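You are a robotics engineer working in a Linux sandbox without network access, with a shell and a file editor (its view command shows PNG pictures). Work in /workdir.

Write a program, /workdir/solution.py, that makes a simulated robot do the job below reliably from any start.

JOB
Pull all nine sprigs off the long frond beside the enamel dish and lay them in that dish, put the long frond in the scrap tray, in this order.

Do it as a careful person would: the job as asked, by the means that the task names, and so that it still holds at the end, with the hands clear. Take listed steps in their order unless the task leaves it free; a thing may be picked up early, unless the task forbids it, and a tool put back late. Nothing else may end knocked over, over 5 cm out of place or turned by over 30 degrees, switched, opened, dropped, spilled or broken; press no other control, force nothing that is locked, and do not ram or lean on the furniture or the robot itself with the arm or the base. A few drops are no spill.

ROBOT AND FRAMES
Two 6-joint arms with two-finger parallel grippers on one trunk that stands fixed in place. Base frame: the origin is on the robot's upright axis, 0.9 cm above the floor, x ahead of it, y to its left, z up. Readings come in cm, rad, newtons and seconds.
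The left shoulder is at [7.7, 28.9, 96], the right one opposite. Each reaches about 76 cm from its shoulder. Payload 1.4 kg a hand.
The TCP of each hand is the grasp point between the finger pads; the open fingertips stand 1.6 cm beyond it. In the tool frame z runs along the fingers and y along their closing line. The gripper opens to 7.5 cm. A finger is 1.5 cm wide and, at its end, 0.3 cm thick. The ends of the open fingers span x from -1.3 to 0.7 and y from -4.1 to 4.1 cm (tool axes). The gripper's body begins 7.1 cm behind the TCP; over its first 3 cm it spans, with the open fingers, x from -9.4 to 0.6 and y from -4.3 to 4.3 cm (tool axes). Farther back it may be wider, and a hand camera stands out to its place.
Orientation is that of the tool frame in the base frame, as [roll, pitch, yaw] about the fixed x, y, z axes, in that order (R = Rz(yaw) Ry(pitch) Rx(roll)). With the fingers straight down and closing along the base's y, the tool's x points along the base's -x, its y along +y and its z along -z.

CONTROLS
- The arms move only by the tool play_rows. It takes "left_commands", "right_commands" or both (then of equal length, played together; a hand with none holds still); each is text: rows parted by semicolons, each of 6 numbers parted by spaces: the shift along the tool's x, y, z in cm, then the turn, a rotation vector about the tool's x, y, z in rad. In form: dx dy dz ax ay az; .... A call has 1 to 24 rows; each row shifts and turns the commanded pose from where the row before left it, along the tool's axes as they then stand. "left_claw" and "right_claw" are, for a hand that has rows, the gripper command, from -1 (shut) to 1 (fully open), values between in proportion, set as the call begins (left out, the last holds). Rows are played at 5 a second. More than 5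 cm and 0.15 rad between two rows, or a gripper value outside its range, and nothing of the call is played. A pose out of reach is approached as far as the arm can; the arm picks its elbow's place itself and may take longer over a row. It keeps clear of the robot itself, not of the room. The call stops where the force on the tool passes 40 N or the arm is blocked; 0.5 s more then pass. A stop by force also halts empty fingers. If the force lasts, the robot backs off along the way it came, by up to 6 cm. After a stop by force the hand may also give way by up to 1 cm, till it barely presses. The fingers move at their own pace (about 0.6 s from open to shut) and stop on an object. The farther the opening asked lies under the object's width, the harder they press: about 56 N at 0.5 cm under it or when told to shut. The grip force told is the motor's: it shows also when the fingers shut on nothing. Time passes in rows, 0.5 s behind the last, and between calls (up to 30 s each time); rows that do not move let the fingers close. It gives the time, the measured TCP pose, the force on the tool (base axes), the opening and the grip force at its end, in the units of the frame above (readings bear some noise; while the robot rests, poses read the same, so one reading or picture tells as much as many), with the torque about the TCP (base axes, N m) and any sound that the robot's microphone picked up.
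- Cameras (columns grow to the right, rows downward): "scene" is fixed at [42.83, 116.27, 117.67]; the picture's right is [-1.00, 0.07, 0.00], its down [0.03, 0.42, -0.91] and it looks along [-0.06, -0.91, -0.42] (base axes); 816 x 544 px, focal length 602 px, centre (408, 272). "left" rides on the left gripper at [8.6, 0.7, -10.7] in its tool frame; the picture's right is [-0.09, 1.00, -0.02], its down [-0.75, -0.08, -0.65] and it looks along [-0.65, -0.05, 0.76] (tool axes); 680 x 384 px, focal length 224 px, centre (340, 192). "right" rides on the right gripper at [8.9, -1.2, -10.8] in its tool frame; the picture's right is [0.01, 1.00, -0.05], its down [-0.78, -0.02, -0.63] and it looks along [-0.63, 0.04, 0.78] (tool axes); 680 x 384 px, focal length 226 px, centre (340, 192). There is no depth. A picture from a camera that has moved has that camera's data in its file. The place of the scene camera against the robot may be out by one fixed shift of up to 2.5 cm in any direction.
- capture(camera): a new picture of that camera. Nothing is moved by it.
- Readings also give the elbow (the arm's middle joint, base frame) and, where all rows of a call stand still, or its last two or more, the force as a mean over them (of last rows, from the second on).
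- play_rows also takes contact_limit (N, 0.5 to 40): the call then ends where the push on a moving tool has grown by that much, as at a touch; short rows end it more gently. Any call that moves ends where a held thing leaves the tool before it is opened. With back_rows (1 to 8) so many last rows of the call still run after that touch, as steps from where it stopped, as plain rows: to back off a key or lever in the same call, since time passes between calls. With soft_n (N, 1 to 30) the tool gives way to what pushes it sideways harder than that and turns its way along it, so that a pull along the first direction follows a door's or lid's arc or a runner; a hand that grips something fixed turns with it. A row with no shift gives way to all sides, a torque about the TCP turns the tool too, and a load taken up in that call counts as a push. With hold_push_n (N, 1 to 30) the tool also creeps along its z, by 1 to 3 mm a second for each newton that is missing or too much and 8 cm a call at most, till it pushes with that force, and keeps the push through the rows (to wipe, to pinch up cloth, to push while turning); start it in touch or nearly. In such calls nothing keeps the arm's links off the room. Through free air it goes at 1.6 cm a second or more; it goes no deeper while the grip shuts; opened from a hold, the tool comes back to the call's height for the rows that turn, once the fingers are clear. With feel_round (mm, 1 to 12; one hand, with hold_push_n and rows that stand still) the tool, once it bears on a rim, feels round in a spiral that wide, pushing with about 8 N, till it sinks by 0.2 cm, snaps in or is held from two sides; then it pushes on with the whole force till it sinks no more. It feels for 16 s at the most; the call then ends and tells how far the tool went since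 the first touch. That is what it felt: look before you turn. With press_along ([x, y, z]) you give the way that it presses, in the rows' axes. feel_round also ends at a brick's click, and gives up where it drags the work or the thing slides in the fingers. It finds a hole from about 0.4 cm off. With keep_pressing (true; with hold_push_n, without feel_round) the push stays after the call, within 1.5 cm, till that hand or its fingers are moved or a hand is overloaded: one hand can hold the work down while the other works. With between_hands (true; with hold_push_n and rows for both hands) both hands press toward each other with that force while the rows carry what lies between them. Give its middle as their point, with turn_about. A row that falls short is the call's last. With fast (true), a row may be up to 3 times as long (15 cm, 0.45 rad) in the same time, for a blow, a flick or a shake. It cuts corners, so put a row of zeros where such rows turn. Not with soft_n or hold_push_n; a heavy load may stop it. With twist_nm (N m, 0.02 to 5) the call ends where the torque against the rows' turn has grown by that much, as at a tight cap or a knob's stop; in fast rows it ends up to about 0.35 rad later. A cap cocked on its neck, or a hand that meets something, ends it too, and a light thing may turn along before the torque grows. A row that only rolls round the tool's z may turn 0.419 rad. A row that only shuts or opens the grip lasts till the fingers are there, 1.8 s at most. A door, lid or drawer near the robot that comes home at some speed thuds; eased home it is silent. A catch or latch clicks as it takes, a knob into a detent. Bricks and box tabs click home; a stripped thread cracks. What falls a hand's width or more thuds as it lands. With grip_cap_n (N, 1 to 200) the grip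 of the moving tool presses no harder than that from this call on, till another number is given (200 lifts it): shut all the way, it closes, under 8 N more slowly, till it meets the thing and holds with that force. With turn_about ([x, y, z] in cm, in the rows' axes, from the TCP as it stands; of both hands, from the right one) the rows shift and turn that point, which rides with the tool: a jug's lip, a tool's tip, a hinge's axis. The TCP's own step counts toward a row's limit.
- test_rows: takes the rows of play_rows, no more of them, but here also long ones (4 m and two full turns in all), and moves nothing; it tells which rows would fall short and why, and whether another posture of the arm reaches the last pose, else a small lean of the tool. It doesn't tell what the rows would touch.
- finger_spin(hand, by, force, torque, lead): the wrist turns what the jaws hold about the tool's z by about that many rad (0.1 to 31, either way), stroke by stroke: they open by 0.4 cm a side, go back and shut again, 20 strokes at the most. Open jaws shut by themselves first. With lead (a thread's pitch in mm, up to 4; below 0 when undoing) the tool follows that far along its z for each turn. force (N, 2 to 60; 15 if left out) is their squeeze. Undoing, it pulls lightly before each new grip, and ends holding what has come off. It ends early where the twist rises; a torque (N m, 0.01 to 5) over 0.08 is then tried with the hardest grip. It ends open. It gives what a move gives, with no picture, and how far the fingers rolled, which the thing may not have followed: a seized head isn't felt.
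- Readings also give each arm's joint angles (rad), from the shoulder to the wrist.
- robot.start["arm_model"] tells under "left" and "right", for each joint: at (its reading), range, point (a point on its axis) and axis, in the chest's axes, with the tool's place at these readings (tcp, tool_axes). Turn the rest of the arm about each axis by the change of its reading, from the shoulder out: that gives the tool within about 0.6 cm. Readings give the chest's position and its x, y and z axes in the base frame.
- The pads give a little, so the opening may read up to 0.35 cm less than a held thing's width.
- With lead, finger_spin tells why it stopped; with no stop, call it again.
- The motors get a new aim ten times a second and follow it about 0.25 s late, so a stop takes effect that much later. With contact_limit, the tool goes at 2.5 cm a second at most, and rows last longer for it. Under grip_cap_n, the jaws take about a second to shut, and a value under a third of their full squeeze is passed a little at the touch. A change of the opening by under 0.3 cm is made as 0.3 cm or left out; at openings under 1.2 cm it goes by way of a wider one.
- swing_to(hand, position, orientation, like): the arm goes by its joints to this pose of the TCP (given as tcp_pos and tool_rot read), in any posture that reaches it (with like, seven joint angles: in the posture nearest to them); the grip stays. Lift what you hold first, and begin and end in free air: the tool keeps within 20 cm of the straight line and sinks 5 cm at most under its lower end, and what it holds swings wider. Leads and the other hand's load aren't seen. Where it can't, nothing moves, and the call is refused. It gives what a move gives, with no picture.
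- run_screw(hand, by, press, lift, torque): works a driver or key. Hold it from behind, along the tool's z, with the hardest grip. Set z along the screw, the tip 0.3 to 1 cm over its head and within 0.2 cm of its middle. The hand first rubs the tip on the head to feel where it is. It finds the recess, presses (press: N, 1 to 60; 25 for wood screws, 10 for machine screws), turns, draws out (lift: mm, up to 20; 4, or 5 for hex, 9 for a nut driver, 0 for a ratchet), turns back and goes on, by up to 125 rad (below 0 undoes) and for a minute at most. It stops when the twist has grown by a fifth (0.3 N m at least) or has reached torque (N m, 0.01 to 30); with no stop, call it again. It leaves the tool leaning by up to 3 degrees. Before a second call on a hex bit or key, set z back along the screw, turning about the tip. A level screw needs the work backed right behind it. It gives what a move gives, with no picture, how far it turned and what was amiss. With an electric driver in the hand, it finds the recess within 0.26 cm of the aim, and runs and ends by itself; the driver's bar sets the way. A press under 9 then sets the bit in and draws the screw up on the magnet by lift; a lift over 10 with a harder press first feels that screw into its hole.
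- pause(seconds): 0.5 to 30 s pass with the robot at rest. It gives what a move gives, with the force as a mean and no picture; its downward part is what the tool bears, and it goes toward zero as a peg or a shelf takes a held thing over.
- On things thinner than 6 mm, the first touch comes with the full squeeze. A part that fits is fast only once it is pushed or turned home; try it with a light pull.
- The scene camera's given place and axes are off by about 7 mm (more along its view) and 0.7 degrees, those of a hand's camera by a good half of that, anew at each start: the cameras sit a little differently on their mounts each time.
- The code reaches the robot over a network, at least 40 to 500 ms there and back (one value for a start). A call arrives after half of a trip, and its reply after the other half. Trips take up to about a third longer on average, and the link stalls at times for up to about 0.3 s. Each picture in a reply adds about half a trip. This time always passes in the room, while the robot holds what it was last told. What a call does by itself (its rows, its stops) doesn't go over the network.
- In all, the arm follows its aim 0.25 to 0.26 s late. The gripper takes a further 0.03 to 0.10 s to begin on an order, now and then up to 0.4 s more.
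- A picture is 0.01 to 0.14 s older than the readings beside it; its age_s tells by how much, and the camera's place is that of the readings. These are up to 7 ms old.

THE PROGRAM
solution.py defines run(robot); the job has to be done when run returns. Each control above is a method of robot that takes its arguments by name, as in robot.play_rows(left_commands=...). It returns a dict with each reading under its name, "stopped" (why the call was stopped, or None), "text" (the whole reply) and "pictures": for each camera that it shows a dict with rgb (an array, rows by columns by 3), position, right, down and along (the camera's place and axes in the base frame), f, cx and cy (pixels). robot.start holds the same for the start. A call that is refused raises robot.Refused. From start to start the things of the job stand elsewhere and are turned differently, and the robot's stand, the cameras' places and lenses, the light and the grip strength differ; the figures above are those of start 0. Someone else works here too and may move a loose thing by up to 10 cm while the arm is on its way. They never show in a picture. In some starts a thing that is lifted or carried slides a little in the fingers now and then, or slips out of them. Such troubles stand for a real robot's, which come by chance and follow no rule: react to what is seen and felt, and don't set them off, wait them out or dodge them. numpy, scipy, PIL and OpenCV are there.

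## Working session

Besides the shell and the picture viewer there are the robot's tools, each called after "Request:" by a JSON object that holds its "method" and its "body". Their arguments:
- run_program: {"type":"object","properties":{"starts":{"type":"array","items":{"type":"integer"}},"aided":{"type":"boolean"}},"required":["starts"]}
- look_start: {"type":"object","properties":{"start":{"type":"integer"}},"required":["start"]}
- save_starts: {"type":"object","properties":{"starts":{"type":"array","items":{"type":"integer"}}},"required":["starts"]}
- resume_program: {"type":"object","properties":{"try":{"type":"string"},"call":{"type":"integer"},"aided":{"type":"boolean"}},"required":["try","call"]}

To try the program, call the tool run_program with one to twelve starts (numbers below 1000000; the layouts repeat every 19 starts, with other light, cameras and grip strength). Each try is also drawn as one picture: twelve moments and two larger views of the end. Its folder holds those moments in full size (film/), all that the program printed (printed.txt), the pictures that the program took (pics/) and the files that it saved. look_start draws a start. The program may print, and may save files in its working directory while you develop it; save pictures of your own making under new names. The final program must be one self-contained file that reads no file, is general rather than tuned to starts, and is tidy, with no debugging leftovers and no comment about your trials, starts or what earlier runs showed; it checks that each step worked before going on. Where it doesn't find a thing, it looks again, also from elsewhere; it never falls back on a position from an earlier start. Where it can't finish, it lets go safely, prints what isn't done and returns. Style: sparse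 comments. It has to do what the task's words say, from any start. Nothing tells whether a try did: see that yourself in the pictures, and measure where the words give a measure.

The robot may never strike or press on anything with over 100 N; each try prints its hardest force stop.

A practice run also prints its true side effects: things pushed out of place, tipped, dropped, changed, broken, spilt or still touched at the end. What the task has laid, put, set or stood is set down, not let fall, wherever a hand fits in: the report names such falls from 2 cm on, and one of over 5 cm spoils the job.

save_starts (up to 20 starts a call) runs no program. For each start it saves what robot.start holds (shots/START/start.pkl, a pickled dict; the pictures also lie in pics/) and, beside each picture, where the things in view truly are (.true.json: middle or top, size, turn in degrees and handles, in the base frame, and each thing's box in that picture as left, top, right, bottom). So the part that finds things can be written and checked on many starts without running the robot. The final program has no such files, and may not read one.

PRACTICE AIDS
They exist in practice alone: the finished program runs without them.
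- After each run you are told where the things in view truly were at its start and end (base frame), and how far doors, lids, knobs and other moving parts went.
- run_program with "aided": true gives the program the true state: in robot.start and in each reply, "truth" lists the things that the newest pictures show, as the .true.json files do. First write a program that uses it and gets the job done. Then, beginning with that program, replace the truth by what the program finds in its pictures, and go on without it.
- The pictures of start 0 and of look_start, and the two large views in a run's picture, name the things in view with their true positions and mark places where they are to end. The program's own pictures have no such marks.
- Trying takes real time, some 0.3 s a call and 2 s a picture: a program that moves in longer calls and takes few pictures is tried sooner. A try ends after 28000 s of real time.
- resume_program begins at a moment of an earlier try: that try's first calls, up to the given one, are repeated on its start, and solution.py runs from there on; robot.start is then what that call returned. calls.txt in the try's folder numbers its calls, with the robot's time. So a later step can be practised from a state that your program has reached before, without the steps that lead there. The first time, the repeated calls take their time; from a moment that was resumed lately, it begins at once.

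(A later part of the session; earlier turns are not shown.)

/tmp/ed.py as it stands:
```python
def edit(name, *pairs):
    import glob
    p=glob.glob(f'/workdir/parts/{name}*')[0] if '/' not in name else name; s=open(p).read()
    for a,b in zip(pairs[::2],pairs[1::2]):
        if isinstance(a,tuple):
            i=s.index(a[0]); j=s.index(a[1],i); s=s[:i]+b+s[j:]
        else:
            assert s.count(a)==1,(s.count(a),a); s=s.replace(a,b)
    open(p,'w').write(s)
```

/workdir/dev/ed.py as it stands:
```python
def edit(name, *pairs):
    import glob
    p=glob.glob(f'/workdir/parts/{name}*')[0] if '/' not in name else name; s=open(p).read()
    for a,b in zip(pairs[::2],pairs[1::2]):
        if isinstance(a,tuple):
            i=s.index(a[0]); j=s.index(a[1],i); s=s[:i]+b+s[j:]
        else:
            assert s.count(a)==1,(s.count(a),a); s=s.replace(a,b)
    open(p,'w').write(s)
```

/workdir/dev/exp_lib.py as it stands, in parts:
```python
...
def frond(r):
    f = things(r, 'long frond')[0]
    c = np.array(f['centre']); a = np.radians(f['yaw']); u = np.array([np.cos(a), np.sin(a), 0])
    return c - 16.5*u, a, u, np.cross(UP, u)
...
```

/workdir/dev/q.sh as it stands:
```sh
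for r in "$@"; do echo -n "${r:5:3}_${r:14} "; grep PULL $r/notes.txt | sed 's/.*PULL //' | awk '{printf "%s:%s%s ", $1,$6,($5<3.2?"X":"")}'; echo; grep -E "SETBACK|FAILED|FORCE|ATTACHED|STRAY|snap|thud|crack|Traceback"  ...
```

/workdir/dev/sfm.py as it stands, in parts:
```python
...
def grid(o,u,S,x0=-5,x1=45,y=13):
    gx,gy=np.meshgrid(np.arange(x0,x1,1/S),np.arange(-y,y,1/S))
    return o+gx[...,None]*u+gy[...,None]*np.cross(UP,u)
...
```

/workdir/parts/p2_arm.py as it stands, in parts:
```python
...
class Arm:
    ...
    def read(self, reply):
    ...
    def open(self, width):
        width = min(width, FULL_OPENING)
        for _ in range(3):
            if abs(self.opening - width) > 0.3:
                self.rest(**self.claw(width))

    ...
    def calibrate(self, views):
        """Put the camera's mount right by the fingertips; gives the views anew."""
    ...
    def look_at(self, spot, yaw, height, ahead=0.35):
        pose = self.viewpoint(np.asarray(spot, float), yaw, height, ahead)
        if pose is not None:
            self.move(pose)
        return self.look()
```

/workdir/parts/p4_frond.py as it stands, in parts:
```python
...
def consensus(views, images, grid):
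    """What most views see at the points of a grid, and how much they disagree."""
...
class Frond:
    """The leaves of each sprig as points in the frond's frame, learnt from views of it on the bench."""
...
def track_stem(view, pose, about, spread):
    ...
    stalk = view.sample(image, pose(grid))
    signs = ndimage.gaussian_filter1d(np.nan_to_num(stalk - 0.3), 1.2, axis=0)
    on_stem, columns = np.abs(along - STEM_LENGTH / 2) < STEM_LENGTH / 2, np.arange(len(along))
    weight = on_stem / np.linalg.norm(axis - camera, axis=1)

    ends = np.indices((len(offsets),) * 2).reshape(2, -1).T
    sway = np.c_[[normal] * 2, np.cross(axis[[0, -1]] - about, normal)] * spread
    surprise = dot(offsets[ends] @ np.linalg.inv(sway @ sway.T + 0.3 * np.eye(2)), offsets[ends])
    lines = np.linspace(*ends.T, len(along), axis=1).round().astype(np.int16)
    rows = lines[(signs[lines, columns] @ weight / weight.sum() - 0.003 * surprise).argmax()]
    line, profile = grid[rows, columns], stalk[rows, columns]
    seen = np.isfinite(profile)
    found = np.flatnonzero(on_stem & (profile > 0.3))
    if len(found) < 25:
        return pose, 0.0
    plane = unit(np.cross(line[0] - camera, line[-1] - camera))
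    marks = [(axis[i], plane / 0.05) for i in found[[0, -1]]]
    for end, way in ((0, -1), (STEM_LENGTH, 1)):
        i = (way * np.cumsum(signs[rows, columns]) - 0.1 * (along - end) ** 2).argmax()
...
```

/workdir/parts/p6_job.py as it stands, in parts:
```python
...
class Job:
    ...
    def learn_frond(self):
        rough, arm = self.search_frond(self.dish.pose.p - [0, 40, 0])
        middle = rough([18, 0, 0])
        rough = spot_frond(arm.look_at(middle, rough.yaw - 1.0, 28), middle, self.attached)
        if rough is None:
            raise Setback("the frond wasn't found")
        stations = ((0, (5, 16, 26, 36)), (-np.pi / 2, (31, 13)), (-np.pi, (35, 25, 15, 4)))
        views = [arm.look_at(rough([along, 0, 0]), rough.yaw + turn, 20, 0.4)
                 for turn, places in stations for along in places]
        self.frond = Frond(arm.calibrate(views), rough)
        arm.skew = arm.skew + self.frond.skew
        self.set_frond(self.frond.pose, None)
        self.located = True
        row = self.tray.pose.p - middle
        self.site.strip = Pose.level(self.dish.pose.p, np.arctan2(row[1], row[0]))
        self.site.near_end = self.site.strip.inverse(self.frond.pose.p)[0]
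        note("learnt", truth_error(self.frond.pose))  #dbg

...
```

Request:
{"method": "run_program", "body": {"starts": [168,169,170,171,172,173,174,175,182,183,185,186]}}

```text
start 168: the program ran to its end; ended at 1169 s after 768 calls; force stops 0; side effects: none; picture: runs/079_start168/film.png
truly, at the start (base frame, cm): enamel dish middle [42.7, 22.9, 75.5], turned 84.0 degrees; leafy sprig middle [49.9, -26.5, 74.9], turned 91.0 degrees; leafy sprig middle [41.0, -27.1, 74.9], turned 91.0 degrees; leafy sprig middle [49.3, -18.9, 74.9], turned 91.0 degrees; leafy sprig middle [41.1, -19.4, 74.9], turned 91.0 degrees; leafy sprig middle [48.8, -11.2, 74.9], turned 91.0 degrees; leafy sprig middle [41.7, -11.1, 74.9], turned 91.0 degrees; leafy sprig middle [48.6, -4.6, 74.9], turned 91.0 degrees; leafy sprig middle [42.1, -4.1, 74.9], turned 91.0 degrees; leafy sprig middle [44.8, 1.0, 74.9], turned 91.0 degrees; long frond middle [45.4, -19.2, 74.3], turned 91.0 degrees; scrap tray top [36.5, 60.6, 74.4], turned 109.0 degrees
truly, at the end (base frame, cm): enamel dish middle [43.0, 23.1, 75.5], turned 83.0 degrees; leafy sprig middle [42.2, 12.8, 75.3], turned -119.0 degrees; leafy sprig middle [36.4, 17.6, 75.3], turned 54.0 degrees; leafy sprig middle [46.9, 18.1, 75.3], turned 82.0 degrees; leafy sprig middle [40.2, 21.8, 75.3], turned 102.0 degrees; leafy sprig middle [46.3, 24.7, 75.3], turned 83.0 degrees; leafy sprig middle [37.8, 27.9, 75.3], turned 67.0 degrees; leafy sprig middle [43.3, 30.4, 75.5], turned 149.0 degrees; leafy sprig middle [48.1, 31.3, 75.3], turned 37.0 degrees; leafy sprig middle [39.4, 33.7, 75.3], turned 138.0 degrees; long frond middle [37.6, 60.8, 74.7], turned -70.0 degrees; scrap tray top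 [36.4, 60.6, 74.4], turned 109.0 degrees; scrap tray middle [36.4, 60.6, 75.8], turned 109.0 degrees; moringa sprig middle [56.5, 71.0, 75.3], turned 96.0 degrees; moringa sprig middle [57.3, 73.2, 76.4], turned 96.0 degrees; moringa sprig middle [61.6, 69.1, 76.8], turned 96.0 degrees

start 169: the program ran to its end; ended at 1061 s after 766 calls; force stops 0; side effects: none; picture: runs/079_start169/film.png
truly, at the start (base frame, cm): enamel dish middle [39.5, 12.3, 77.0], turned 93.0 degrees; leafy sprig middle [49.7, -38.5, 76.4], turned 108.0 degrees; leafy sprig middle [41.3, -41.7, 76.4], turned 108.0 degrees; leafy sprig middle [46.8, -31.5, 76.4], turned 108.0 degrees; leafy sprig middle [39.1, -34.3, 76.4], turned 108.0 degrees; leafy sprig middle [44.1, -24.2, 76.4], turned 108.0 degrees; leafy sprig middle [37.3, -26.2, 76.4], turned 108.0 degrees; leafy sprig middle [41.9, -17.9, 76.4], turned 108.0 degrees; leafy sprig middle [35.6, -19.4, 76.4], turned 108.0 degrees; leafy sprig middle [36.6, -13.7, 76.4], turned 108.0 degrees; long frond middle [43.2, -32.9, 75.8], turned 108.0 degrees; scrap tray top [40.2, 48.2, 75.9], turned 101.0 degrees
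truly, at the end (base frame, cm): enamel dish middle [39.5, 12.3, 77.0], turned 93.0 degrees; leafy sprig middle [39.5, 1.0, 78.2], turned 124.0 degrees; leafy sprig middle [44.2, 7.0, 77.0], turned 4.0 degrees; leafy sprig middle [35.0, 5.8, 76.8], turned -179.0 degrees; leafy sprig middle [38.8, 11.3, 76.8], turned 3.0 degrees; leafy sprig middle [44.0, 14.5, 76.8], turned 173.0 degrees; leafy sprig middle [35.1, 16.1, 76.8], turned 84.0 degrees; leafy sprig middle [39.8, 19.8, 77.0], turned 172.0 degrees; leafy sprig middle [43.7, 22.5, 76.8], turned 10.0 degrees; leafy sprig middle [34.3, 21.7, 76.8], turned 144.0 degrees; long frond middle [40.4, 48.8, 76.2], turned -79.0 degrees; scrap tray top [40.1, 48.2, 75.9], turned 101.0 degrees; scrap tray middle [40.1, 48.2, 77.2], turned 101.0 degrees; moringa sprig middle [56.2, 57.8, 76.8], turned 92.0 degrees; moringa sprig middle [57.1, 59.9, 77.9], turned 92.0 degrees; moringa sprig middle [61.1, 55.6, 78.3], turned 92.0 degrees

start 170: the program ran to its end; ended at 1319 s after 766 calls; force stops 0; side effects: long frond was let fall 2 cm into its place; picture: runs/079_start170/film.png
truly, at the start (base frame, cm): enamel dish middle [51.9, 10.5, 76.0], turned 87.0 degrees; leafy sprig middle [56.7, -36.0, 75.4], turned 119.0 degrees; leafy sprig middle [49.1, -40.7, 75.4], turned 119.0 degrees; leafy sprig middle [52.7, -29.6, 75.4], turned 119.0 degrees; leafy sprig middle [45.6, -33.8, 75.4], turned 119.0 degrees; leafy sprig middle [48.7, -23.0, 75.4], turned 119.0 degrees; leafy sprig middle [42.4, -26.1, 75.4], turned 119.0 degrees; leafy sprig middle [45.5, -17.2, 75.4], turned 119.0 degrees; leafy sprig middle [39.5, -19.8, 75.4], turned 119.0 degrees; leafy sprig middle [39.5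, -14.0, 75.4], turned 119.0 degrees; long frond middle [49.4, -31.7, 74.8], turned 119.0 degrees; scrap tray top [50.0, 46.2, 74.9], turned 88.0 degrees
truly, at the end (base frame, cm): enamel dish middle [47.8, 1.5, 76.0], turned 87.0 degrees; leafy sprig middle [50.5, -6.6, 75.8], turned 178.0 degrees; leafy sprig middle [43.4, -3.9, 75.8], turned 67.0 degrees; leafy sprig middle [53.7, -1.0, 75.8], turned 117.0 degrees; leafy sprig middle [47.2, 0.9, 75.8], turned 119.0 degrees; leafy sprig middle [52.3, 5.0, 75.8], turned 99.0 degrees; leafy sprig middle [43.5, 6.3, 75.8], turned 81.0 degrees; leafy sprig middle [48.5, 9.9, 76.1], turned 158.0 degrees; leafy sprig middle [53.3, 11.2, 75.8], turned -14.0 degrees; leafy sprig middle [42.9, 12.3, 75.8], turned 118.0 degrees; long frond middle [50.4, 45.9, 75.2], turned -89.0 degrees; scrap tray top [49.3, 46.2, 74.9], turned 87.0 degrees; scrap tray middle [49.3, 46.2, 76.3], turned 87.0 degrees; moringa sprig middle [74.9, 53.0, 75.9], turned 84.0 degrees; moringa sprig middle [76.1, 55.0, 77.0], turned 84.0 degrees; moringa sprig middle [79.5, 50.1, 77.3], turned 84.0 degrees

start 171: the program ran to its end; ended at 1133 s after 759 calls; force stops 0; side effects: none; picture: runs/079_start171/film.png
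truly, at the start (base frame, cm): enamel dish middle [49.6, 9.3, 75.6], turned 96.0 degrees; leafy sprig middle [61.7, -37.3, 75.0], turned 92.0 degrees; leafy sprig middle [52.8, -38.0, 75.0], turned 92.0 degrees; leafy sprig middle [61.0, -29.8, 75.0], turned 92.0 degrees; leafy sprig middle [52.7, -30.3, 75.0], turned 92.0 degrees; leafy sprig middle [60.4, -22.0, 75.0], turned 92.0 degrees; leafy sprig middle [53.3, -22.0, 75.0], turned 92.0 degrees; leafy sprig middle [60.1, -15.4, 75.0], turned 92.0 degrees; leafy sprig middle [53.6, -15.0, 75.0], turned 92.0 degrees; leafy sprig middle [56.2, -9.9, 75.0], turned 92.0 degrees; long frond middle [57.1, -30.1, 74.4], turned 92.0 degrees; scrap tray top [49.4, 56.3, 74.5], turned 103.0 degrees
truly, at the end (base frame, cm): enamel dish middle [49.5, 9.3, 75.6], turned 96.0 degrees; leafy sprig middle [52.3, 0.9, 75.4], turned -167.0 degrees; leafy sprig middle [45.3, 3.8, 75.4], turned 57.0 degrees; leafy sprig middle [54.3, 6.7, 75.4], turned 136.0 degrees; leafy sprig middle [48.7, 10.0, 75.6], turned 37.0 degrees; leafy sprig middle [44.3, 12.4, 75.4], turned 156.0 degrees; leafy sprig middle [54.1, 14.3, 75.4], turned 28.0 degrees; leafy sprig middle [48.1, 16.4, 75.8], turned 161.0 degrees; leafy sprig middle [52.2, 19.5, 75.4], turned 4.0 degrees; leafy sprig middle [43.5, 18.7, 75.4], turned 151.0 degrees; long frond middle [49.3, 56.3, 74.8], turned -76.0 degrees; scrap tray top [49.1, 56.4, 74.5], turned 103.0 degrees; scrap tray middle [49.1, 56.4, 75.9], turned 103.0 degrees; moringa sprig middle [65.4, 60.5, 75.5], turned 96.0 degrees; moringa sprig middle [66.1, 62.7, 76.6], turned 96.0 degrees; moringa sprig middle [68.2, 65.5, 77.2], turned 96.0 degrees

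start 172: the program ran to its end; ended at 1174 s after 664 calls; force stops 0; side effects: none; picture: runs/079_start172/film.png
truly, at the start (base frame, cm): enamel dish middle [40.4, 6.1, 77.5], turned 92.0 degrees; leafy sprig middle [43.1, -41.1, 76.9], turned 76.0 degrees; leafy sprig middle [34.3, -39.5, 76.9], turned 76.0 degrees; leafy sprig middle [44.4, -33.7, 76.9], turned 76.0 degrees; leafy sprig middle [36.3, -32.0, 76.9], turned 76.0 degrees; leafy sprig middle [45.9, -26.1, 76.9], turned 76.0 degrees; leafy sprig middle [39.1, -24.2, 76.9], turned 76.0 degrees; leafy sprig middle [47.3, -19.6, 76.9], turned 76.0 degrees; leafy sprig middle [41.2, -17.5, 76.9], turned 76.0 degrees; leafy sprig middle [45.1, -13.2, 76.9], turned 76.0 degrees; long frond middle [40.5, -33.0, 76.3], turned 76.0 degrees; scrap tray top [36.3, 45.1, 76.4], turned 86.0 degrees
truly, at the end (base frame, cm): enamel dish middle [40.2, 5.9, 77.5], turned 92.0 degrees; leafy sprig middle [43.4, -1.6, 77.3], turned -173.0 degrees; leafy sprig middle [36.1, -1.0, 77.4], turned 62.0 degrees; leafy sprig middle [44.2, 4.3, 77.3], turned 81.0 degrees; leafy sprig middle [37.0, 5.3, 77.5], turned -17.0 degrees; leafy sprig middle [43.7, 10.3, 77.5], turned -131.0 degrees; leafy sprig middle [35.1, 10.8, 77.3], turned 74.0 degrees; leafy sprig middle [40.4, 14.7, 77.3], turned 168.0 degrees; leafy sprig middle [45.0, 15.8, 77.3], turned 14.0 degrees; leafy sprig middle [35.3, 15.8, 77.3], turned 137.0 degrees; long frond middle [37.0, 45.2, 76.7], turned -93.0 degrees; scrap tray top [36.1, 45.3, 76.4], turned 86.0 degrees; scrap tray middle [36.1, 45.3, 77.7], turned 86.0 degrees; moringa sprig middle [56.1, 54.3, 77.3], turned 91.0 degrees; moringa sprig middle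 [57.0, 56.4, 78.4], turned 91.0 degrees; moringa sprig middle [61.0, 52.0, 78.8], turned 91.0 degrees

start 173: the program ran to its end; ended at 1068 s after 732 calls; force stops 0; side effects: none; picture: runs/079_start173/film.png
truly, at the start (base frame, cm): enamel dish middle [38.2, 12.9, 77.4], turned 91.0 degrees; leafy sprig middle [49.4, -37.1, 76.8], turned 98.0 degrees; leafy sprig middle [40.6, -38.8, 76.8], turned 98.0 degrees; leafy sprig middle [47.9, -29.7, 76.8], turned 98.0 degrees; leafy sprig middle [39.7, -31.2, 76.8], turned 98.0 degrees; leafy sprig middle [46.4, -22.1, 76.8], turned 98.0 degrees; leafy sprig middle [39.4, -22.8, 76.8], turned 98.0 degrees; leafy sprig middle [45.4, -15.5, 76.8], turned 98.0 degrees; leafy sprig middle [38.9, -15.9, 76.8], turned 98.0 degrees; leafy sprig middle [41.0, -10.5, 76.8], turned 98.0 degrees; long frond middle [44.0, -30.5, 76.2], turned 98.0 degrees; scrap tray top [38.7, 52.2, 76.3], turned 102.0 degrees
truly, at the end (base frame, cm): enamel dish middle [38.2, 12.8, 77.4], turned 91.0 degrees; leafy sprig middle [41.6, 22.2, 79.0], turned -142.0 degrees; leafy sprig middle [43.2, 6.9, 77.2], turned 8.0 degrees; leafy sprig middle [34.9, 3.2, 77.2], turned 85.0 degrees; leafy sprig middle [38.0, 9.8, 77.2], turned 1.0 degrees; leafy sprig middle [33.2, 13.3, 77.2], turned 163.0 degrees; leafy sprig middle [43.2, 15.5, 77.2], turned 2.0 degrees; leafy sprig middle [36.1, 18.7, 77.2], turned 120.0 degrees; leafy sprig middle [41.8, 21.1, 77.2], turned 1.0 degrees; leafy sprig middle [33.0, 22.8, 77.2], turned 133.0 degrees; long frond middle [38.9, 51.6, 76.6], turned -77.0 degrees; scrap tray top [38.6, 52.2, 76.3], turned 102.0 degrees; scrap tray middle [38.6, 52.2, 77.6], turned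 102.0 degrees; moringa sprig middle [54.0, 60.2, 77.2], turned 92.0 degrees; moringa sprig middle [59.0, 58.0, 78.7], turned 92.0 degrees; moringa sprig middle [58.5, 65.9, 80.6], turned 92.0 degrees

start 174: the program ran to its end; ended at 1006 s after 712 calls; force stops 0; side effects: none; picture: runs/079_start174/film.png
truly, at the start (base frame, cm): enamel dish middle [43.6, 11.1, 75.7], turned 102.0 degrees; leafy sprig middle [48.5, -36.5, 75.1], turned 92.0 degrees; leafy sprig middle [39.6, -37.2, 75.1], turned 92.0 degrees; leafy sprig middle [47.8, -28.9, 75.1], turned 92.0 degrees; leafy sprig middle [39.5, -29.5, 75.1], turned 92.0 degrees; leafy sprig middle [47.1, -21.2, 75.1], turned 92.0 degrees; leafy sprig middle [40.0, -21.2, 75.1], turned 92.0 degrees; leafy sprig middle [46.8, -14.6, 75.1], turned 92.0 degrees; leafy sprig middle [40.3, -14.2, 75.1], turned 92.0 degrees; leafy sprig middle [42.9, -9.1, 75.1], turned 92.0 degrees; long frond middle [43.8, -29.3, 74.5], turned 92.0 degrees; scrap tray top [38.0, 49.5, 74.6], turned 81.0 degrees; steel bowl middle [69.8, 25.4, 80.7], turned 99.0 degrees; scrap tray middle [38.0, 49.5, 75.9], turned 81.0 degrees
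truly, at the end (base frame, cm): enamel dish middle [43.5, 11.2, 75.7], turned 102.0 degrees; leafy sprig middle [40.2, 6.3, 76.4], turned -170.0 degrees; leafy sprig middle [49.9, 4.1, 75.5], turned 12.0 degrees; leafy sprig middle [46.3, 8.8, 75.5], turned 63.0 degrees; leafy sprig middle [38.9, 12.4, 75.5], turned 61.0 degrees; leafy sprig middle [47.6, 15.0, 75.5], turned 152.0 degrees; leafy sprig middle [43.1, 0.7, 75.5], turned 83.0 degrees; leafy sprig middle [41.6, 17.5, 75.8], turned 154.0 degrees; leafy sprig middle [44.6, 21.4, 75.5], turned 3.0 degrees; leafy sprig middle [37.0, 20.0, 75.5], turned 153.0 degrees; long frond middle [39.2, 49.5, 74.9], turned -101.0 degrees; scrap tray top [37.8, 49.8, 74.6], turned 81.0 degrees; scrap tray middle [37.8, 49.8, 75.9], turned 81.0 degrees; moringa sprig middle [58.0, 59.7, 75.5], turned 94.0 degrees; moringa sprig middle [58.8, 61.9, 76.6], turned 94.0 degrees; moringa sprig middle [63.0, 57.7, 77.0], turned 94.0 degrees

start 175: the program ran to its end; ended at 1322 s after 735 calls; force stops 0; side effects: none; picture: runs/079_start175/film.png
truly, at the start (base frame, cm): enamel dish middle [53.0, 3.0, 76.0], turned 82.0 degrees; leafy sprig middle [62.0, -44.7, 75.4], turned 97.0 degrees; leafy sprig middle [53.2, -46.1, 75.4], turned 97.0 degrees; leafy sprig middle [60.7, -37.2, 75.4], turned 97.0 degrees; leafy sprig middle [52.5, -38.4, 75.4], turned 97.0 degrees; leafy sprig middle [59.5, -29.5, 75.4], turned 97.0 degrees; leafy sprig middle [52.4, -30.1, 75.4], turned 97.0 degrees; leafy sprig middle [58.6, -23.0, 75.4], turned 97.0 degrees; leafy sprig middle [52.2, -23.1, 75.4], turned 97.0 degrees; leafy sprig middle [54.4, -17.8, 75.4], turned 97.0 degrees; long frond middle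 [56.8, -37.8, 74.8], turned 97.0 degrees; scrap tray top [55.5, 42.4, 74.9], turned 92.0 degrees
truly, at the end (base frame, cm): enamel dish middle [53.0, 3.0, 76.0], turned 82.0 degrees; leafy sprig middle [47.6, -4.0, 75.8], turned -76.0 degrees; leafy sprig middle [57.4, 10.8, 77.6], turned 95.0 degrees; leafy sprig middle [52.7, -5.4, 75.8], turned -5.0 degrees; leafy sprig middle [55.6, 1.2, 75.8], turned 74.0 degrees; leafy sprig middle [48.6, 2.9, 75.8], turned 82.0 degrees; leafy sprig middle [56.8, 6.9, 75.8], turned 112.0 degrees; leafy sprig middle [50.0, 8.8, 75.8], turned -148.0 degrees; leafy sprig middle [57.7, 14.4, 75.8], turned 114.0 degrees; leafy sprig middle [49.6, 13.6, 75.8], turned 132.0 degrees; long frond middle [55.7, 42.0, 75.2], turned -89.0 degrees; scrap tray top [55.4, 42.4, 74.9], turned 92.0 degrees; scrap tray middle [55.4, 42.4, 76.3], turned 92.0 degrees; moringa sprig middle [73.2, 51.6, 75.8], turned 88.0 degrees; moringa sprig middle [74.2, 53.7, 76.9], turned 88.0 degrees; moringa sprig middle [77.9, 49.0, 77.3], turned 88.0 degrees

start 182: the program did not end by itself; ended at 197 s after 139 calls; force stops 0; side effects: long frond is still touched; picture: runs/079_start182/film.png
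truly, at the start (base frame, cm): enamel dish middle [51.4, 29.6, 76.5], turned 93.0 degrees; leafy sprig middle [61.7, -18.7, 75.9], turned 110.0 degrees; leafy sprig middle [53.4, -22.2, 75.9], turned 110.0 degrees; leafy sprig middle [58.6, -11.8, 75.9], turned 110.0 degrees; leafy sprig middle [51.0, -15.0, 75.9], turned 110.0 degrees; leafy sprig middle [55.6, -4.7, 75.9], turned 110.0 degrees; leafy sprig middle [48.9, -6.9, 75.9], turned 110.0 degrees; leafy sprig middle [53.3, 1.5, 75.9], turned 110.0 degrees; leafy sprig middle [47.0, -0.2, 75.9], turned 110.0 degrees; leafy sprig middle [47.9, 5.6, 75.9], turned 110.0 degrees; long frond middle [55.0, -13.4, 75.3], turned 110.0 degrees; scrap tray top [53.1, 65.9, 75.4], turned 92.0 degrees
truly, at the end (base frame, cm): enamel dish middle [51.4, 29.6, 76.5], turned 93.0 degrees; leafy sprig middle [55.3, -18.1, 80.4], turned 91.0 degrees; leafy sprig middle [46.4, -18.6, 80.3], turned 91.0 degrees; leafy sprig middle [54.7, -10.5, 80.4], turned 91.0 degrees; leafy sprig middle [46.5, -10.9, 80.4], turned 91.0 degrees; leafy sprig middle [54.3, -2.8, 80.5], turned 91.0 degrees; leafy sprig middle [47.2, -2.6, 80.5], turned 91.0 degrees; leafy sprig middle [54.1, 3.9, 80.6], turned 91.0 degrees; leafy sprig middle [47.7, 4.4, 80.5], turned 91.0 degrees; leafy sprig middle [46.6, 39.3, 76.3], turned 144.0 degrees; long frond middle [50.8, -10.8, 79.8], turned 91.0 degrees; scrap tray top [53.1, 65.9, 75.4], turned 92.0 degrees

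start 183: the program ran to its end; ended at 1033 s after 778 calls; force stops 0; side effects: none; picture: runs/079_start183/film.png
truly, at the start (base frame, cm): enamel dish middle [50.2, 8.8, 76.6], turned 90.0 degrees; leafy sprig middle [59.7, -36.3, 76.1], turned 109.0 degrees; leafy sprig middle [51.4, -39.6, 76.1], turned 109.0 degrees; leafy sprig middle [56.8, -29.3, 76.1], turned 109.0 degrees; leafy sprig middle [49.1, -32.3, 76.1], turned 109.0 degrees; leafy sprig middle [54.0, -22.1, 76.1], turned 109.0 degrees; leafy sprig middle [47.2, -24.2, 76.1], turned 109.0 degrees; leafy sprig middle [51.7, -15.9, 76.1], turned 109.0 degrees; leafy sprig middle [45.4, -17.4, 76.1], turned 109.0 degrees; leafy sprig middle [46.4, -11.7, 76.1], turned 109.0 degrees; long frond middle [53.2, -30.8, 75.4], turned 109.0 degrees; scrap tray top [54.3, 44.5, 75.5], turned 98.0 degrees
truly, at the end (base frame, cm): enamel dish middle [50.1, 8.4, 76.6], turned 90.0 degrees; leafy sprig middle [53.4, -1.6, 76.5], turned -100.0 degrees; leafy sprig middle [47.4, 0.5, 76.5], turned 110.0 degrees; leafy sprig middle [52.7, 5.8, 76.5], turned 81.0 degrees; leafy sprig middle [45.4, 6.3, 76.5], turned 76.0 degrees; leafy sprig middle [52.6, 11.6, 76.5], turned 101.0 degrees; leafy sprig middle [45.8, 12.6, 76.5], turned 94.0 degrees; leafy sprig middle [49.9, 17.1, 76.6], turned 133.0 degrees; leafy sprig middle [54.7, 18.3, 76.5], turned 8.0 degrees; leafy sprig middle [45.1, 18.5, 76.5], turned 145.0 degrees; long frond middle [54.2, 44.6, 75.8], turned -80.0 degrees; scrap tray top [53.9, 44.5, 75.5], turned 98.0 degrees; scrap tray middle [53.9, 44.5, 76.9], turned 98.0 degrees; moringa sprig middle [65.7, 58.7, 76.5], turned 95.0 degrees; moringa sprig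 middle [66.5, 60.9, 77.6], turned 95.0 degrees; moringa sprig middle [70.7, 56.7, 78.0], turned 95.0 degrees

start 185: the program ran to its end; ended at 1120 s after 834 calls; force stops 0; side effects: none; picture: runs/079_start185/film.png
truly, at the start (base frame, cm): enamel dish middle [46.1, 15.4, 76.3], turned 100.0 degrees; leafy sprig middle [50.5, -31.0, 75.7], turned 75.0 degrees; leafy sprig middle [41.8, -29.2, 75.7], turned 75.0 degrees; leafy sprig middle [52.0, -23.6, 75.7], turned 75.0 degrees; leafy sprig middle [43.9, -21.8, 75.7], turned 75.0 degrees; leafy sprig middle [53.6, -16.0, 75.7], turned 75.0 degrees; leafy sprig middle [46.8, -14.0, 75.7], turned 75.0 degrees; leafy sprig middle [55.2, -9.6, 75.7], turned 75.0 degrees; leafy sprig middle [49.1, -7.4, 75.7], turned 75.0 degrees; leafy sprig middle [53.0, -3.2, 75.7], turned 75.0 degrees; long frond middle [48.1, -22.8, 75.1], turned 75.0 degrees; scrap tray top [46.2, 57.0, 75.2], turned 81.0 degrees
truly, at the end (base frame, cm): enamel dish middle [46.1, 15.4, 76.3], turned 100.0 degrees; leafy sprig middle [43.0, 8.5, 76.1], turned -169.0 degrees; leafy sprig middle [48.4, 6.8, 76.1], turned 48.0 degrees; leafy sprig middle [51.7, 12.0, 76.3], turned 162.0 degrees; leafy sprig middle [45.7, 14.1, 76.1], turned 117.0 degrees; leafy sprig middle [48.2, 20.0, 76.3], turned 91.0 degrees; leafy sprig middle [40.4, 18.3, 76.1], turned 95.0 degrees; leafy sprig middle [44.7, 23.9, 76.1], turned 164.0 degrees; leafy sprig middle [49.0, 25.5, 76.1], turned 9.0 degrees; leafy sprig middle [39.5, 24.3, 76.1], turned 161.0 degrees; long frond middle [47.0, 56.4, 75.5], turned -97.0 degrees; scrap tray top [45.8, 57.3, 75.2], turned 80.0 degrees; scrap tray middle [45.8, 57.3,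 76.6], turned 80.0 degrees; moringa sprig middle [66.1, 62.0, 76.2], turned 89.0 degrees; moringa sprig middle [67.1, 64.1, 77.3], turned 89.0 degrees; moringa sprig middle [70.9, 59.5, 77.6], turned 89.0 degrees

start 186: the program ran to its end; ended at 1033 s after 712 calls; force stops 0; side effects: none; picture: runs/079_start186/film.png
truly, at the start (base frame, cm): enamel dish middle [39.5, 14.2, 77.0], turned 100.0 degrees; leafy sprig middle [52.4, -32.7, 76.4], turned 115.0 degrees; leafy sprig middle [44.5, -36.9, 76.4], turned 115.0 degrees; leafy sprig middle [48.7, -26.0, 76.4], turned 115.0 degrees; leafy sprig middle [41.4, -29.8, 76.4], turned 115.0 degrees; leafy sprig middle [45.1, -19.2, 76.4], turned 115.0 degrees; leafy sprig middle [38.6, -22.0, 76.4], turned 115.0 degrees; leafy sprig middle [42.2, -13.2, 76.4], turned 115.0 degrees; leafy sprig middle [36.1, -15.4, 76.4], turned 115.0 degrees; leafy sprig middle [36.5, -9.7, 76.4], turned 115.0 degrees; long frond middle [45.3, -27.9, 75.8], turned 115.0 degrees; scrap tray top [31.0, 50.4, 75.9], turned 94.0 degrees
truly, at the end (base frame, cm): enamel dish middle [40.1, 14.0, 77.0], turned 101.0 degrees; leafy sprig middle [40.8, 4.5, 76.9], turned -119.0 degrees; leafy sprig middle [47.5, 12.3, 76.8], turned 22.0 degrees; leafy sprig middle [36.5, 8.9, 77.1], turned 167.0 degrees; leafy sprig middle [39.3, 13.9, 76.8], turned 11.0 degrees; leafy sprig middle [44.3, 18.4, 76.8], turned -140.0 degrees; leafy sprig middle [34.7, 17.6, 76.8], turned 96.0 degrees; leafy sprig middle [38.8, 22.9, 76.8], turned 164.0 degrees; leafy sprig middle [43.7, 25.0, 76.8], turned 27.0 degrees; leafy sprig middle [33.3, 22.8, 76.8], turned 149.0 degrees; long frond middle [32.1, 50.6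, 76.2], turned -85.0 degrees; scrap tray top [30.9, 50.8, 75.9], turned 94.0 degrees; scrap tray middle [30.9, 50.8, 77.2], turned 94.0 degrees; moringa sprig middle [51.1, 59.3, 76.8], turned 96.0 degrees; moringa sprig middle [51.9, 61.5, 77.9], turned 96.0 degrees; moringa sprig middle [56.2, 57.5, 78.3], turned 96.0 degrees
```

```bash
cd /workdir; cat runs/079_start182/printed.txt | tail -20; ls -la runs/079_start182; tail -5 runs/079_start182/notes.txt | cut -c1-200; tail -4 runs/079_start182/calls.txt; bash dev/q.sh runs/079_*; dmesg 2>/dev/null | tail -5
```

```text
total 1748
drwxr-xr-x   4 agent agent    4096 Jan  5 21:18 .
drwxr-xr-x 197 agent agent    4096 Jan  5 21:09 ..
-rw-r--r--   1 agent agent    2831 Jan  1  1970 calls.txt
drwxr-xr-x   2 agent agent    4096 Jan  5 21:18 film
-rw-r--r--   1 agent agent 1660435 Jan  1  1970 film.png
drwxr-xr-x   2 agent agent    4096 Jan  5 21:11 pics
-rw-r--r--   1 agent agent       0 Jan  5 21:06 printed.txt
-rw-r--r--   1 agent agent  102571 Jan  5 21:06 solution.py
136 175.8 s play_rows
137 178.2 s play_rows
138 178.2 s capture
139 196.7 s play_rows
079_168 8:3 7:4 6:4 5:4 4:2 3:2 2:2 1:2 0:2 
079_169 8:6 7:4 6:5 5:2 4:2 3:2 2:1 1:2 0:1X 
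[715] SETBACK no sprig came away in the fingers
079_170 8:6 7:1 6:4 5:2 4:2 3:2 2:4 1:2 0:2 
[138] SETBACK the dish was moved
079_171 8:6 7:1 6:4 5:2 4:2 3:3 2:1 1:0 0:2 
079_172 8:2 7:1 6:3 5:3 4:0 3:2 2:2 1:1 0:0 
[611] SETBACK the frond isn't where it was expected
[616] SETBACK the frond isn't where it was expected
079_173 8:6 7:3 6:3 5:2 4:1 3:2 2:1X 1:2 0:2 
[183] HEARD play_rows heard: snap
[353] HEARD play_rows heard: snap
[491] SETBACK no sprig came away in the fingers
079_174 8:3 7:2 6:3 5:3X 4:2 3:2 2:1 1:3 0:2 
[321] SETBACK no sprig came away in the fingers
079_175 8:3 7:2 6:1 5:2 4:1 3:2 2:4X 1:2 0:2 
[555] SETBACK no sprig came away in the fingers
079_182 
079_183 8:6 7:5 6:4 5:3 4:2 3:5 2:1 1:2 0:1 
079_185 8:2 7:2 6:5 5:4 4:1 3:2 2:2 1:0X 0:2 
[649] SETBACK no sprig came away in the fingers
[716] STRAY left [-15.65 7. 0.9 ] 339 32
[751] STRAY right [-16.06 6.83 0.9 ] 373 105
[755] STRAY right [-15.65 6.75 0.9 ] 506 84
[757] STRAY right [-15.88 6.85 0.9 ] 524 18
079_186 8:3 7:3 6:3 5:4 4:2 3:2 2:1 1:2 0:1 tail: cannot open 'runs/079_start182/notes.txt' for reading: No such file or directory
grep: runs/079_start182/notes.txt: No such file or directory
grep: runs/079_start182/notes.txt: No such file or directory
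```

```bash
cd /workdir && grep -l offline dev/*.py; grep -n "def load2" -A12 dev/hdr.py | cut -c1-220; cat dev/replay.py 2>/dev/null | cut -c1-220
```

```text
dev/snap.py
dev/wrap.py
25:def load2(path):
26-    L = pickle.load(open(path + '/log.pkl', 'rb'))
27-    return L
28-def with_pics(path, i, r):
29-    r = dict(r); r['pictures'] = {c: {**p, 'rgb': cv2.imdecode(p['rgb'], 1)} for c, p in (r.get('pictures') or {}).items()}
30-    return r
31-class Done(BaseException): pass
32-class Replay:
33-    class Refused(Exception): pass
34-    def __init__(s, path, upto=10**9):
35-        s.path = path; s.L = load2(path); s.i = 0; s.start = with_pics(path, 0, s.L[0]); s.upto = min(upto, len(s.L) - 1)
36-    def __getattr__(s, name):
37-        def call(**kw):
```

```bash
cd /workdir && sed -i 's/except Done: pass/except (Done,AssertionError): pass/' dev/mem.py && python3 dev/mem.py runs/079_start186 140; sed -n 1,204p parts/p4*.py
```

```text
base (94.33984375, 94.33984375)
log (131.7265625, 131.7265625)
find_dish 136; find_tray 147; learn_frond 147; pick_up_frond 390; pluck 390; lay 390; pluck 390; 
{'learn_frond/stem': 450, 'learn_frond/learnt likeness': 449, 'pluck/sight': 390, 'pluck/plan': 390, 'pluck/MEET': 390, 'pluck/line_up': 390, 'pluck/PULL': 390, 'pluck/==': 390, 'lay/LAY': 390, 'lay/release': 390, 'lay/==': 390, 'pick_up_frond/pick': 390, 'pick_up_frond/sight': 390, 'pick_up_frond/line_up': 390}
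# ---------------------------------------------------------------- the frond's shape and pose

STEM_LENGTH, STEM_RADIUS, SPRIG_HEIGHT = 33.0, 0.3, 1.8
STEM_MIDDLE, STEM_ENDS = np.array([STEM_LENGTH / 2, 0, STEM_RADIUS]), np.outer([0, STEM_LENGTH], [1, 0, 0])
# Frond frame: from under the butt, x along the stem. Roughly where each sprig joins and has its middle.
SPRIG_ROOTS = np.outer([7.0, 7.0, 14.4, 14.4, 21.9, 21.9, 28.8, 28.8, STEM_LENGTH], [1, 0])
SPRIG_MIDDLES = np.array([[9.5, -5], [9, 5], [17, -4.5], [16.5, 5], [24.5, -4], [25, 4],
                          [32, -3.5], [32, 3], [38, 0]])
SPRIG_DIRECTIONS = lifted(unit(SPRIG_MIDDLES - SPRIG_ROOTS))
POINTS_PER_CM = 14


def sprig_distances(xy):
    along = SPRIG_DIRECTIONS[:, :2]
    offset = xy[..., None, :] - SPRIG_MIDDLES
    return np.linalg.norm(offset - np.clip(dot(offset, along), -1, 1)[..., None] * along, axis=-1)


def spot_frond(view, near, sprigs, yaw=None):
    """Rough pose of a frond with the given sprigs that lies somewhere round a spot on the bench, or None."""
    middle = np.array([STEM_LENGTH / 2, 0, SPRIG_HEIGHT / 3])

    def contrast(inner, outer):
        return inner / max(inner.sum(), 1) - 1.5 * outer / max(outer.sum(), 1)

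    def template(xy):
        xy = xy + middle[:2]
        sprig = sprig_distances(xy)[..., sprigs].min(-1, initial=99)
        stem = np.hypot(xy[..., 0] - np.clip(xy[..., 0], 0, STEM_LENGTH), xy[..., 1])
        return np.dstack([contrast(sprig < 1.9, (sprig > 2.9) & (sprig < 6)),
                          contrast(stem < 0.6, (stem > 1) & (stem < 2))])

    grid = near + plane_grid((-32, 32), (-42, 42), 2.5, middle[2])
    evidence = view.sample(blur(np.dstack([view.leaf, view.stalk]) * ~view.clutter[..., None], 1), grid)
    favour = 1 / (1 + (np.linalg.norm(grid - near, axis=-1) / 28) ** 4)
    yaws = np.arange(-np.pi, np.pi, 0.05) if yaw is None else yaw + np.arange(-1.2, 1.2, 0.03)
    score, pose = best_placement(evidence, grid, template, yaws, favour)
    note("   spot", score, pose.p, np.degrees(pose.yaw))  #dbg
    return pose @ Pose(-middle) if score > (0.35 if sprigs else 0.13) else None


def follow_features(views, grid):
    """Pixels of the same spots in several views, matched on a plane grid; nan where not seen."""
    textures, leaves, masks = [], [], []
    for view in views:
        light = view.sample(view.unhidden(view.light, 2), grid)
        good = np.isfinite(light) & (unit(view.camera.p - grid)[..., 2] > 0.55)
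        light = np.where(np.isfinite(light), light, np.nanmedian(light))
        light -= blur(light, 6)
        textures.append(np.uint8(np.clip(128 + 45 * light / np.sqrt(blur(light ** 2, 8) + 1e-3), 0, 255)))
        leaves.append(blur(np.nan_to_num(view.sample(view.leaf, grid)) * good, 3))
        masks.append(cv2.erode(np.uint8(good), disc(7)))
    flow = dict(winSize=(13, 13), maxLevel=2, flags=cv2.OPTFLOW_USE_INITIAL_FLOW)
    steps = np.array([grid[0, 1], grid[1, 0]]) - grid[0, 0]
    tracks = []
    for texture, leaf, mask in zip(textures, leaves, masks):
        spots = cv2.goodFeaturesToTrack(texture, 160, 0.05, 8, mask=mask, blockSize=7)
        if spots is None:
            continue
        spots, seen = spots[:, 0], []
        for view, other, other_leaf, other_mask in zip(views, textures, leaves, masks):
            shift = np.float32(cv2.minMaxLoc(cv2.matchTemplate(np.pad(other_leaf, 30), leaf, cv2.TM_CCORR))[3]) - 30
            there, found, error = cv2.calcOpticalFlowPyrLK(texture, other, spots, spots + shift, **flow)
            back = cv2.calcOpticalFlowPyrLK(other, texture, there, there - shift, **flow)[0]
            good = (found[:, 0] > 0) & (error[:, 0] < 22) & (np.linalg.norm(back - spots, axis=1) < 0.5)
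            good &= ndimage.map_coordinates(other_mask, there.T[::-1], order=0) > 0
            seen.append(np.where(good[:, None], view.pixels(grid[0, 0] + there @ steps), np.nan))
        tracks += [track for track in np.stack(seen, 1) if np.isfinite(track[:, 0]).sum() >= 3]
    if len(tracks) < 100:
        raise Setback("the pictures of the frond don't match")
    return np.array(tracks)


def adjust_cameras(views, stated, tracks, x):
    """Bundle adjustment that keeps the cameras near their stated poses; gives the well-fixed points."""
    seen = np.isfinite(tracks[..., 0])

    def triangulate(x):
        for view, camera, own in zip(views, stated, x[3:].reshape(-1, 6)):
            turn = 0.07 * x[:3] @ view.wrist_axes + 0.012 * own[:3]
            view.camera = camera.turned(turn, view.tool.p).shifted(0.3 * own[3:])
        rays = np.stack([view.rays(np.nan_to_num(tracks[:, i])) for i, view in enumerate(views)], 1)
        across = (np.eye(3) - rays[..., None] * rays[..., None, :]) * seen[..., None, None]
        centres = np.einsum("tvij,vj->ti", across, [view.camera.p for view in views])
        points = np.linalg.solve(across.sum(1), centres[..., None])[..., 0]
        return points, np.nan_to_num(np.stack([view.pixels(points) for view in views], 1) - tracks)

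    def misses(x, tolerance):
        errors = triangulate(x)[1]
        errors = errors / np.sqrt(1 + (errors ** 2).sum((1, 2), keepdims=True) / tolerance ** 2)
        return np.r_[errors[seen].ravel() / 0.4, x]

    for tolerance in (15, 4, 1.1):
        x = least_squares(misses, x, args=(tolerance,), max_nfev=6).x
    points, errors = triangulate(x)
    return x, points[np.abs(errors).max((1, 2)) < 0.6]


def consensus(views, images, grid):
    """What most views see at the points of a grid, and how much they disagree."""
    samples = np.array([view.sample(image, grid) for view, image in zip(views, images)])
    steepness = np.float32([unit(view.camera.p - grid)[..., 2] for view in views])
    weights = trust = steepness ** 4 * np.isfinite(samples[..., 0]) + 1e-6
    samples = np.nan_to_num(samples)
    for _ in range(3):
        mean = (samples * trust[..., None]).sum(0) / trust.sum(0)[..., None]
        apart = ((samples - mean) ** 2).sum(-1)
        trust = weights / (apart + 0.02)
    return mean, (weights * apart / (apart + 0.04)).sum(0) / weights.sum(0)


class Frond:
    """The leaves of each sprig as points in the frond's frame, learnt from views of it on the bench."""

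    def __init__(self, views, rough):
        stated = [view.camera for view in views]
        x = np.zeros(3 + 6 * len(views))
        for _ in range(2):
            tracks = follow_features(views, rough(plane_grid((-5, 45), (-13, 13), 10, 0.5)))
            x, points = adjust_cameras(views, stated, tracks, x)
        note("   BA", len(tracks), len(points), np.degrees(0.07 * x[:3]), np.abs(x[3:]).max())  #dbg
        self.skew = 0.07 * x[:3]
        bench = self.bench_plane(views, points, rough)
        images = [np.dstack([view.unhidden(2 * view.green, 2), view.light]) for view in views]
        whole = bench(plane_grid((-3, 43), (-11, 11), 4))
        for view, image in zip(views, images):
            image -= np.nanmedian(view.sample(image, whole)[view.sample(view.unhidden(view.leaf), whole) < 0.1], 0)
        self.pose = self.stem_line(views, images, bench)
        self.sweep(views, images)
        cloud = self.cloud(range(len(SPRIG_ROOTS)))
        note("   learnt likeness", np.array([likeness(*compare(view, self.pose, *cloud, 0.1)[2:]) for view in views]))  #dbg
        if min(likeness(*compare(view, self.pose, *cloud, 0.1)[2:]) for view in views) < 0.75:
            raise Setback("the frond moved while it was looked at")

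    @staticmethod
    def bench_plane(views, points, rough):
        leafy = np.nanmedian([view.sample(cv2.dilate(view.leaf, disc(4)), points[None])[0] for view in views], 0)
        local = rough.inverse(points[leafy < 0.2]) - [20, 0, 0]
        if len(local) < 10:
            raise Setback("the bench under the frond wasn't made out")

        def misses(k):
            return np.r_[softened((local[:, 2] - local[:, :2] @ k[:2] - k[2]) / 0.1, 1.5), k[:2] / 0.02]

        plane = least_squares(misses, [0, 0, np.median(local[:, 2])]).x
        note("   plane", np.degrees(plane[:2]), plane[2], len(local), np.median(np.abs(misses(plane))))  #dbg
        return rough @ Pose().turned([plane[1], -plane[0], 0], np.array([20, 0, 0])).shifted(plane[2] * UP)

    @staticmethod
    def stem_line(views, images, bench):
        grid = plane_grid((-6, 30), (-3, 3), 20, STEM_RADIUS)
        colour = consensus(views, images, bench(grid))[0]
        pale_green = np.clip(colour[..., 0], 0, 0.3) * np.clip(2 + colour[..., 1] / 0.25, 0, 1)
        ridge = blur(pale_green, 2)
        ridge -= (np.roll(ridge, 10, 0) + np.roll(ridge, -10, 0)) / 2
        along, columns = grid[0, :, 0], np.arange(grid.shape[1])
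        lines = np.array([np.linspace(*ends, len(along)).round().astype(int)
                          for ends in itertools.product(range(len(grid)), repeat=2)])
        rows = lines[ridge[lines, columns].sum(1).argmax()]
        profile = ridge[rows, columns][along < 6]
        end = np.cumsum(profile - np.median(profile[-50:]) / 2).argmin()
        butt, ahead = grid[rows[end], end], grid[rows[-1], -1] - grid[rows[0], 0]
        note("   stem", butt, ridge[rows, columns].mean(), np.median(profile[-50:]))  #dbg
        return bench @ Pose.level(butt - STEM_RADIUS * UP, np.arctan2(ahead[1], ahead[0]))

    def sweep(self, views, images):
        """Give each spot of the frond the height at which the views agree best on its colour."""
        grid = plane_grid((3, 43), (-11, 11), POINTS_PER_CM)
        least = np.full(grid.shape[:2], np.inf)
        green = np.zeros_like(least)
        for height in np.arange(0, 2.4, 0.12):
            colour, discord = consensus(views, images, self.pose(lifted(grid[..., :2], height)))
            discord = blur(discord, POINTS_PER_CM / 4) + blur(discord, 1) / 4
            better = discord < least
            least[better], green[better], grid[better, 2] = discord[better], colour[better, 0], height
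        on_stem = (np.abs(grid[..., 1]) < 0.45) & (grid[..., 0] < STEM_LENGTH)
        leafy = np.uint8(green > np.where(on_stem, 0.8, 0.55) * np.percentile(green, 95))
        leafy = cv2.morphologyEx(leafy, cv2.MORPH_OPEN, disc(2)) > 0
        self.debug = grid, green, leafy  #dbg
        points, patch = grid[leafy], ndimage.label(leafy)[0][leafy]
        distance = sprig_distances(points[:, :2])
        votes = np.zeros((patch.max() + 1, len(SPRIG_ROOTS)))
        np.add.at(votes, (patch, distance.argmin(1)), 1)
        owner = np.where(votes[patch] > 0.25 * votes[patch].max(1, keepdims=True), distance, np.inf).argmin(1)
        self.leaves = [points[(owner == i) & (distance[:, i] < 4.3)] for i in range(len(SPRIG_ROOTS))]
        if min(len(leaves) for leaves in self.leaves) < 3 * POINTS_PER_CM ** 2:
            raise Setback("not every sprig was seen")
        self.hulls = [convex(np.vstack([leaves[:, :2], root])) for leaves, root in zip(self.leaves, SPRIG_ROOTS)]

    def cloud(self, sprigs):
        """Points on the stem and the given sprigs, the area that each stands for, and which are leaf."""
        along, around = np.meshgrid(np.arange(0, STEM_LENGTH, 0.1), np.linspace(0, 2 * np.pi, 12, endpoint=False))
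        radius = STEM_RADIUS * (1 - 0.55 * along / STEM_LENGTH)
        stem = np.dstack([along, radius * np.cos(around), STEM_RADIUS + radius * np.sin(around)]).reshape(-1, 3)
        points = np.vstack([stem] + [self.leaves[i] for i in sprigs])
        areas = np.full(len(points), POINTS_PER_CM ** -2.0)
        areas[:len(stem)] = 0.2 * radius.ravel() / len(around)
        return points, areas, np.arange(len(points)) >= len(stem)

    def outline(self, sprigs):
        """Points along the top of the stem and round the top of the given sprigs."""
        stem = lifted(np.outer(np.arange(0, STEM_LENGTH, 0.2), [1, 0]), 2 * STEM_RADIUS)
        return np.vstack([stem] + [polygon_points(self.hulls[i]) + SPRIG_HEIGHT * UP for i in sprigs])
```

```bash
cd /workdir && cat > /tmp/e5.py <<'EOF'
exec(open('/workdir/dev/ed.py').read())
edit('p4', '''and how much they disagree."""
''', '''and how much they disagree."""
    if len(grid) > 40:
        return [np.vstack(halves) for halves in zip(*(consensus(views, images, half) for half in np.array_split(grid, 2)))]
'''.replace("return [np.vstack(halves) for halves in zip(*(consensus(views, images, half) for half in np.array_split(grid, 2)))]",
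"halves = [consensus(views, images, half) for half in np.array_split(grid, 2)]\n        return [np.vstack(pair) for pair in zip(*halves)]"),
('        lines = np.array([np.linspace(*ends', '        profile = ridge[rows'), '''        lines = (np.linspace(*ends, len(along)).round().astype(int) for ends in np.ndindex(len(grid), len(grid)))
        rows = max(lines, key=lambda line: ridge[line, columns].sum())
''',
('    lines = np.linspace(*ends.T', '    line, profile = grid[rows'), '''    lines = [np.uint8(np.linspace(*some.T, len(along), axis=1).round()) for some in np.array_split(ends, 20)]
    support = np.concatenate([signs[some, columns] @ weight for some in lines]) / weight.sum()
    rows = np.vstack(lines)[(support - 0.003 * surprise).argmax()]
''')
edit('p6', ('        views = [arm.look_at(rough([along', '        arm.skew = arm.skew + self.frond.skew'), '''        views = arm.calibrate([arm.look_at(rough([along, 0, 0]), rough.yaw + turn, 20, 0.4)
                               for turn, places in stations for along in places])
        self.frond = Frond(views, rough)
''')
EOF
python3 /tmp/e5.py; time python3 dev/mem.py runs/079_start186;  python3 dev/mem.py runs/079_start168
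```

```text
base (94.67578125, 94.67578125)
log (132.1015625, 132.1015625)
find_dish 136; find_tray 172; learn_frond 143; pick_up_frond 278; pluck 279; lay 255; pluck 255; lay 255; pluck 255; lay 255; pluck 255; 
{'pluck/MEET': 279, 'pluck/plan': 279, 'pluck/sight': 279, 'pick_up_frond/sight': 279, 'pick_up_frond/line_up': 279, 'pick_up_frond/touched': 279, 'pick_up_frond/width': 279, 'pick_up_frond/==': 279, 'pick_up_frond/pick': 279, 'learn_frond/learnt': 278, 'learn_frond/==': 278, 'learn_frond/stem': 278, 'learn_frond/learnt likeness': 278, 'learn_frond/BA': 278}
base (94.6015625, 94.6015625)
log (136.66796875, 136.66796875)
find_dish 141; find_tray 151; learn_frond 151; pick_up_frond 283; pluck 283; lay 283; pluck 283; 
{'pluck/sight': 283, 'pluck/plan': 283, 'pluck/MEET': 283, 'pluck/line_up': 283, 'lay/LAY': 283, 'lay/release': 283, 'lay/==': 283, 'pluck/PULL': 283, 'pluck/==': 283, 'pick_up_frond/sight': 283, 'pick_up_frond/line_up': 283, 'pick_up_frond/touched': 283, 'pick_up_frond/width': 283, 'pick_up_frond/==': 283}
real	0m33.029s
user	0m37.639s
sys	0m0.362s
```

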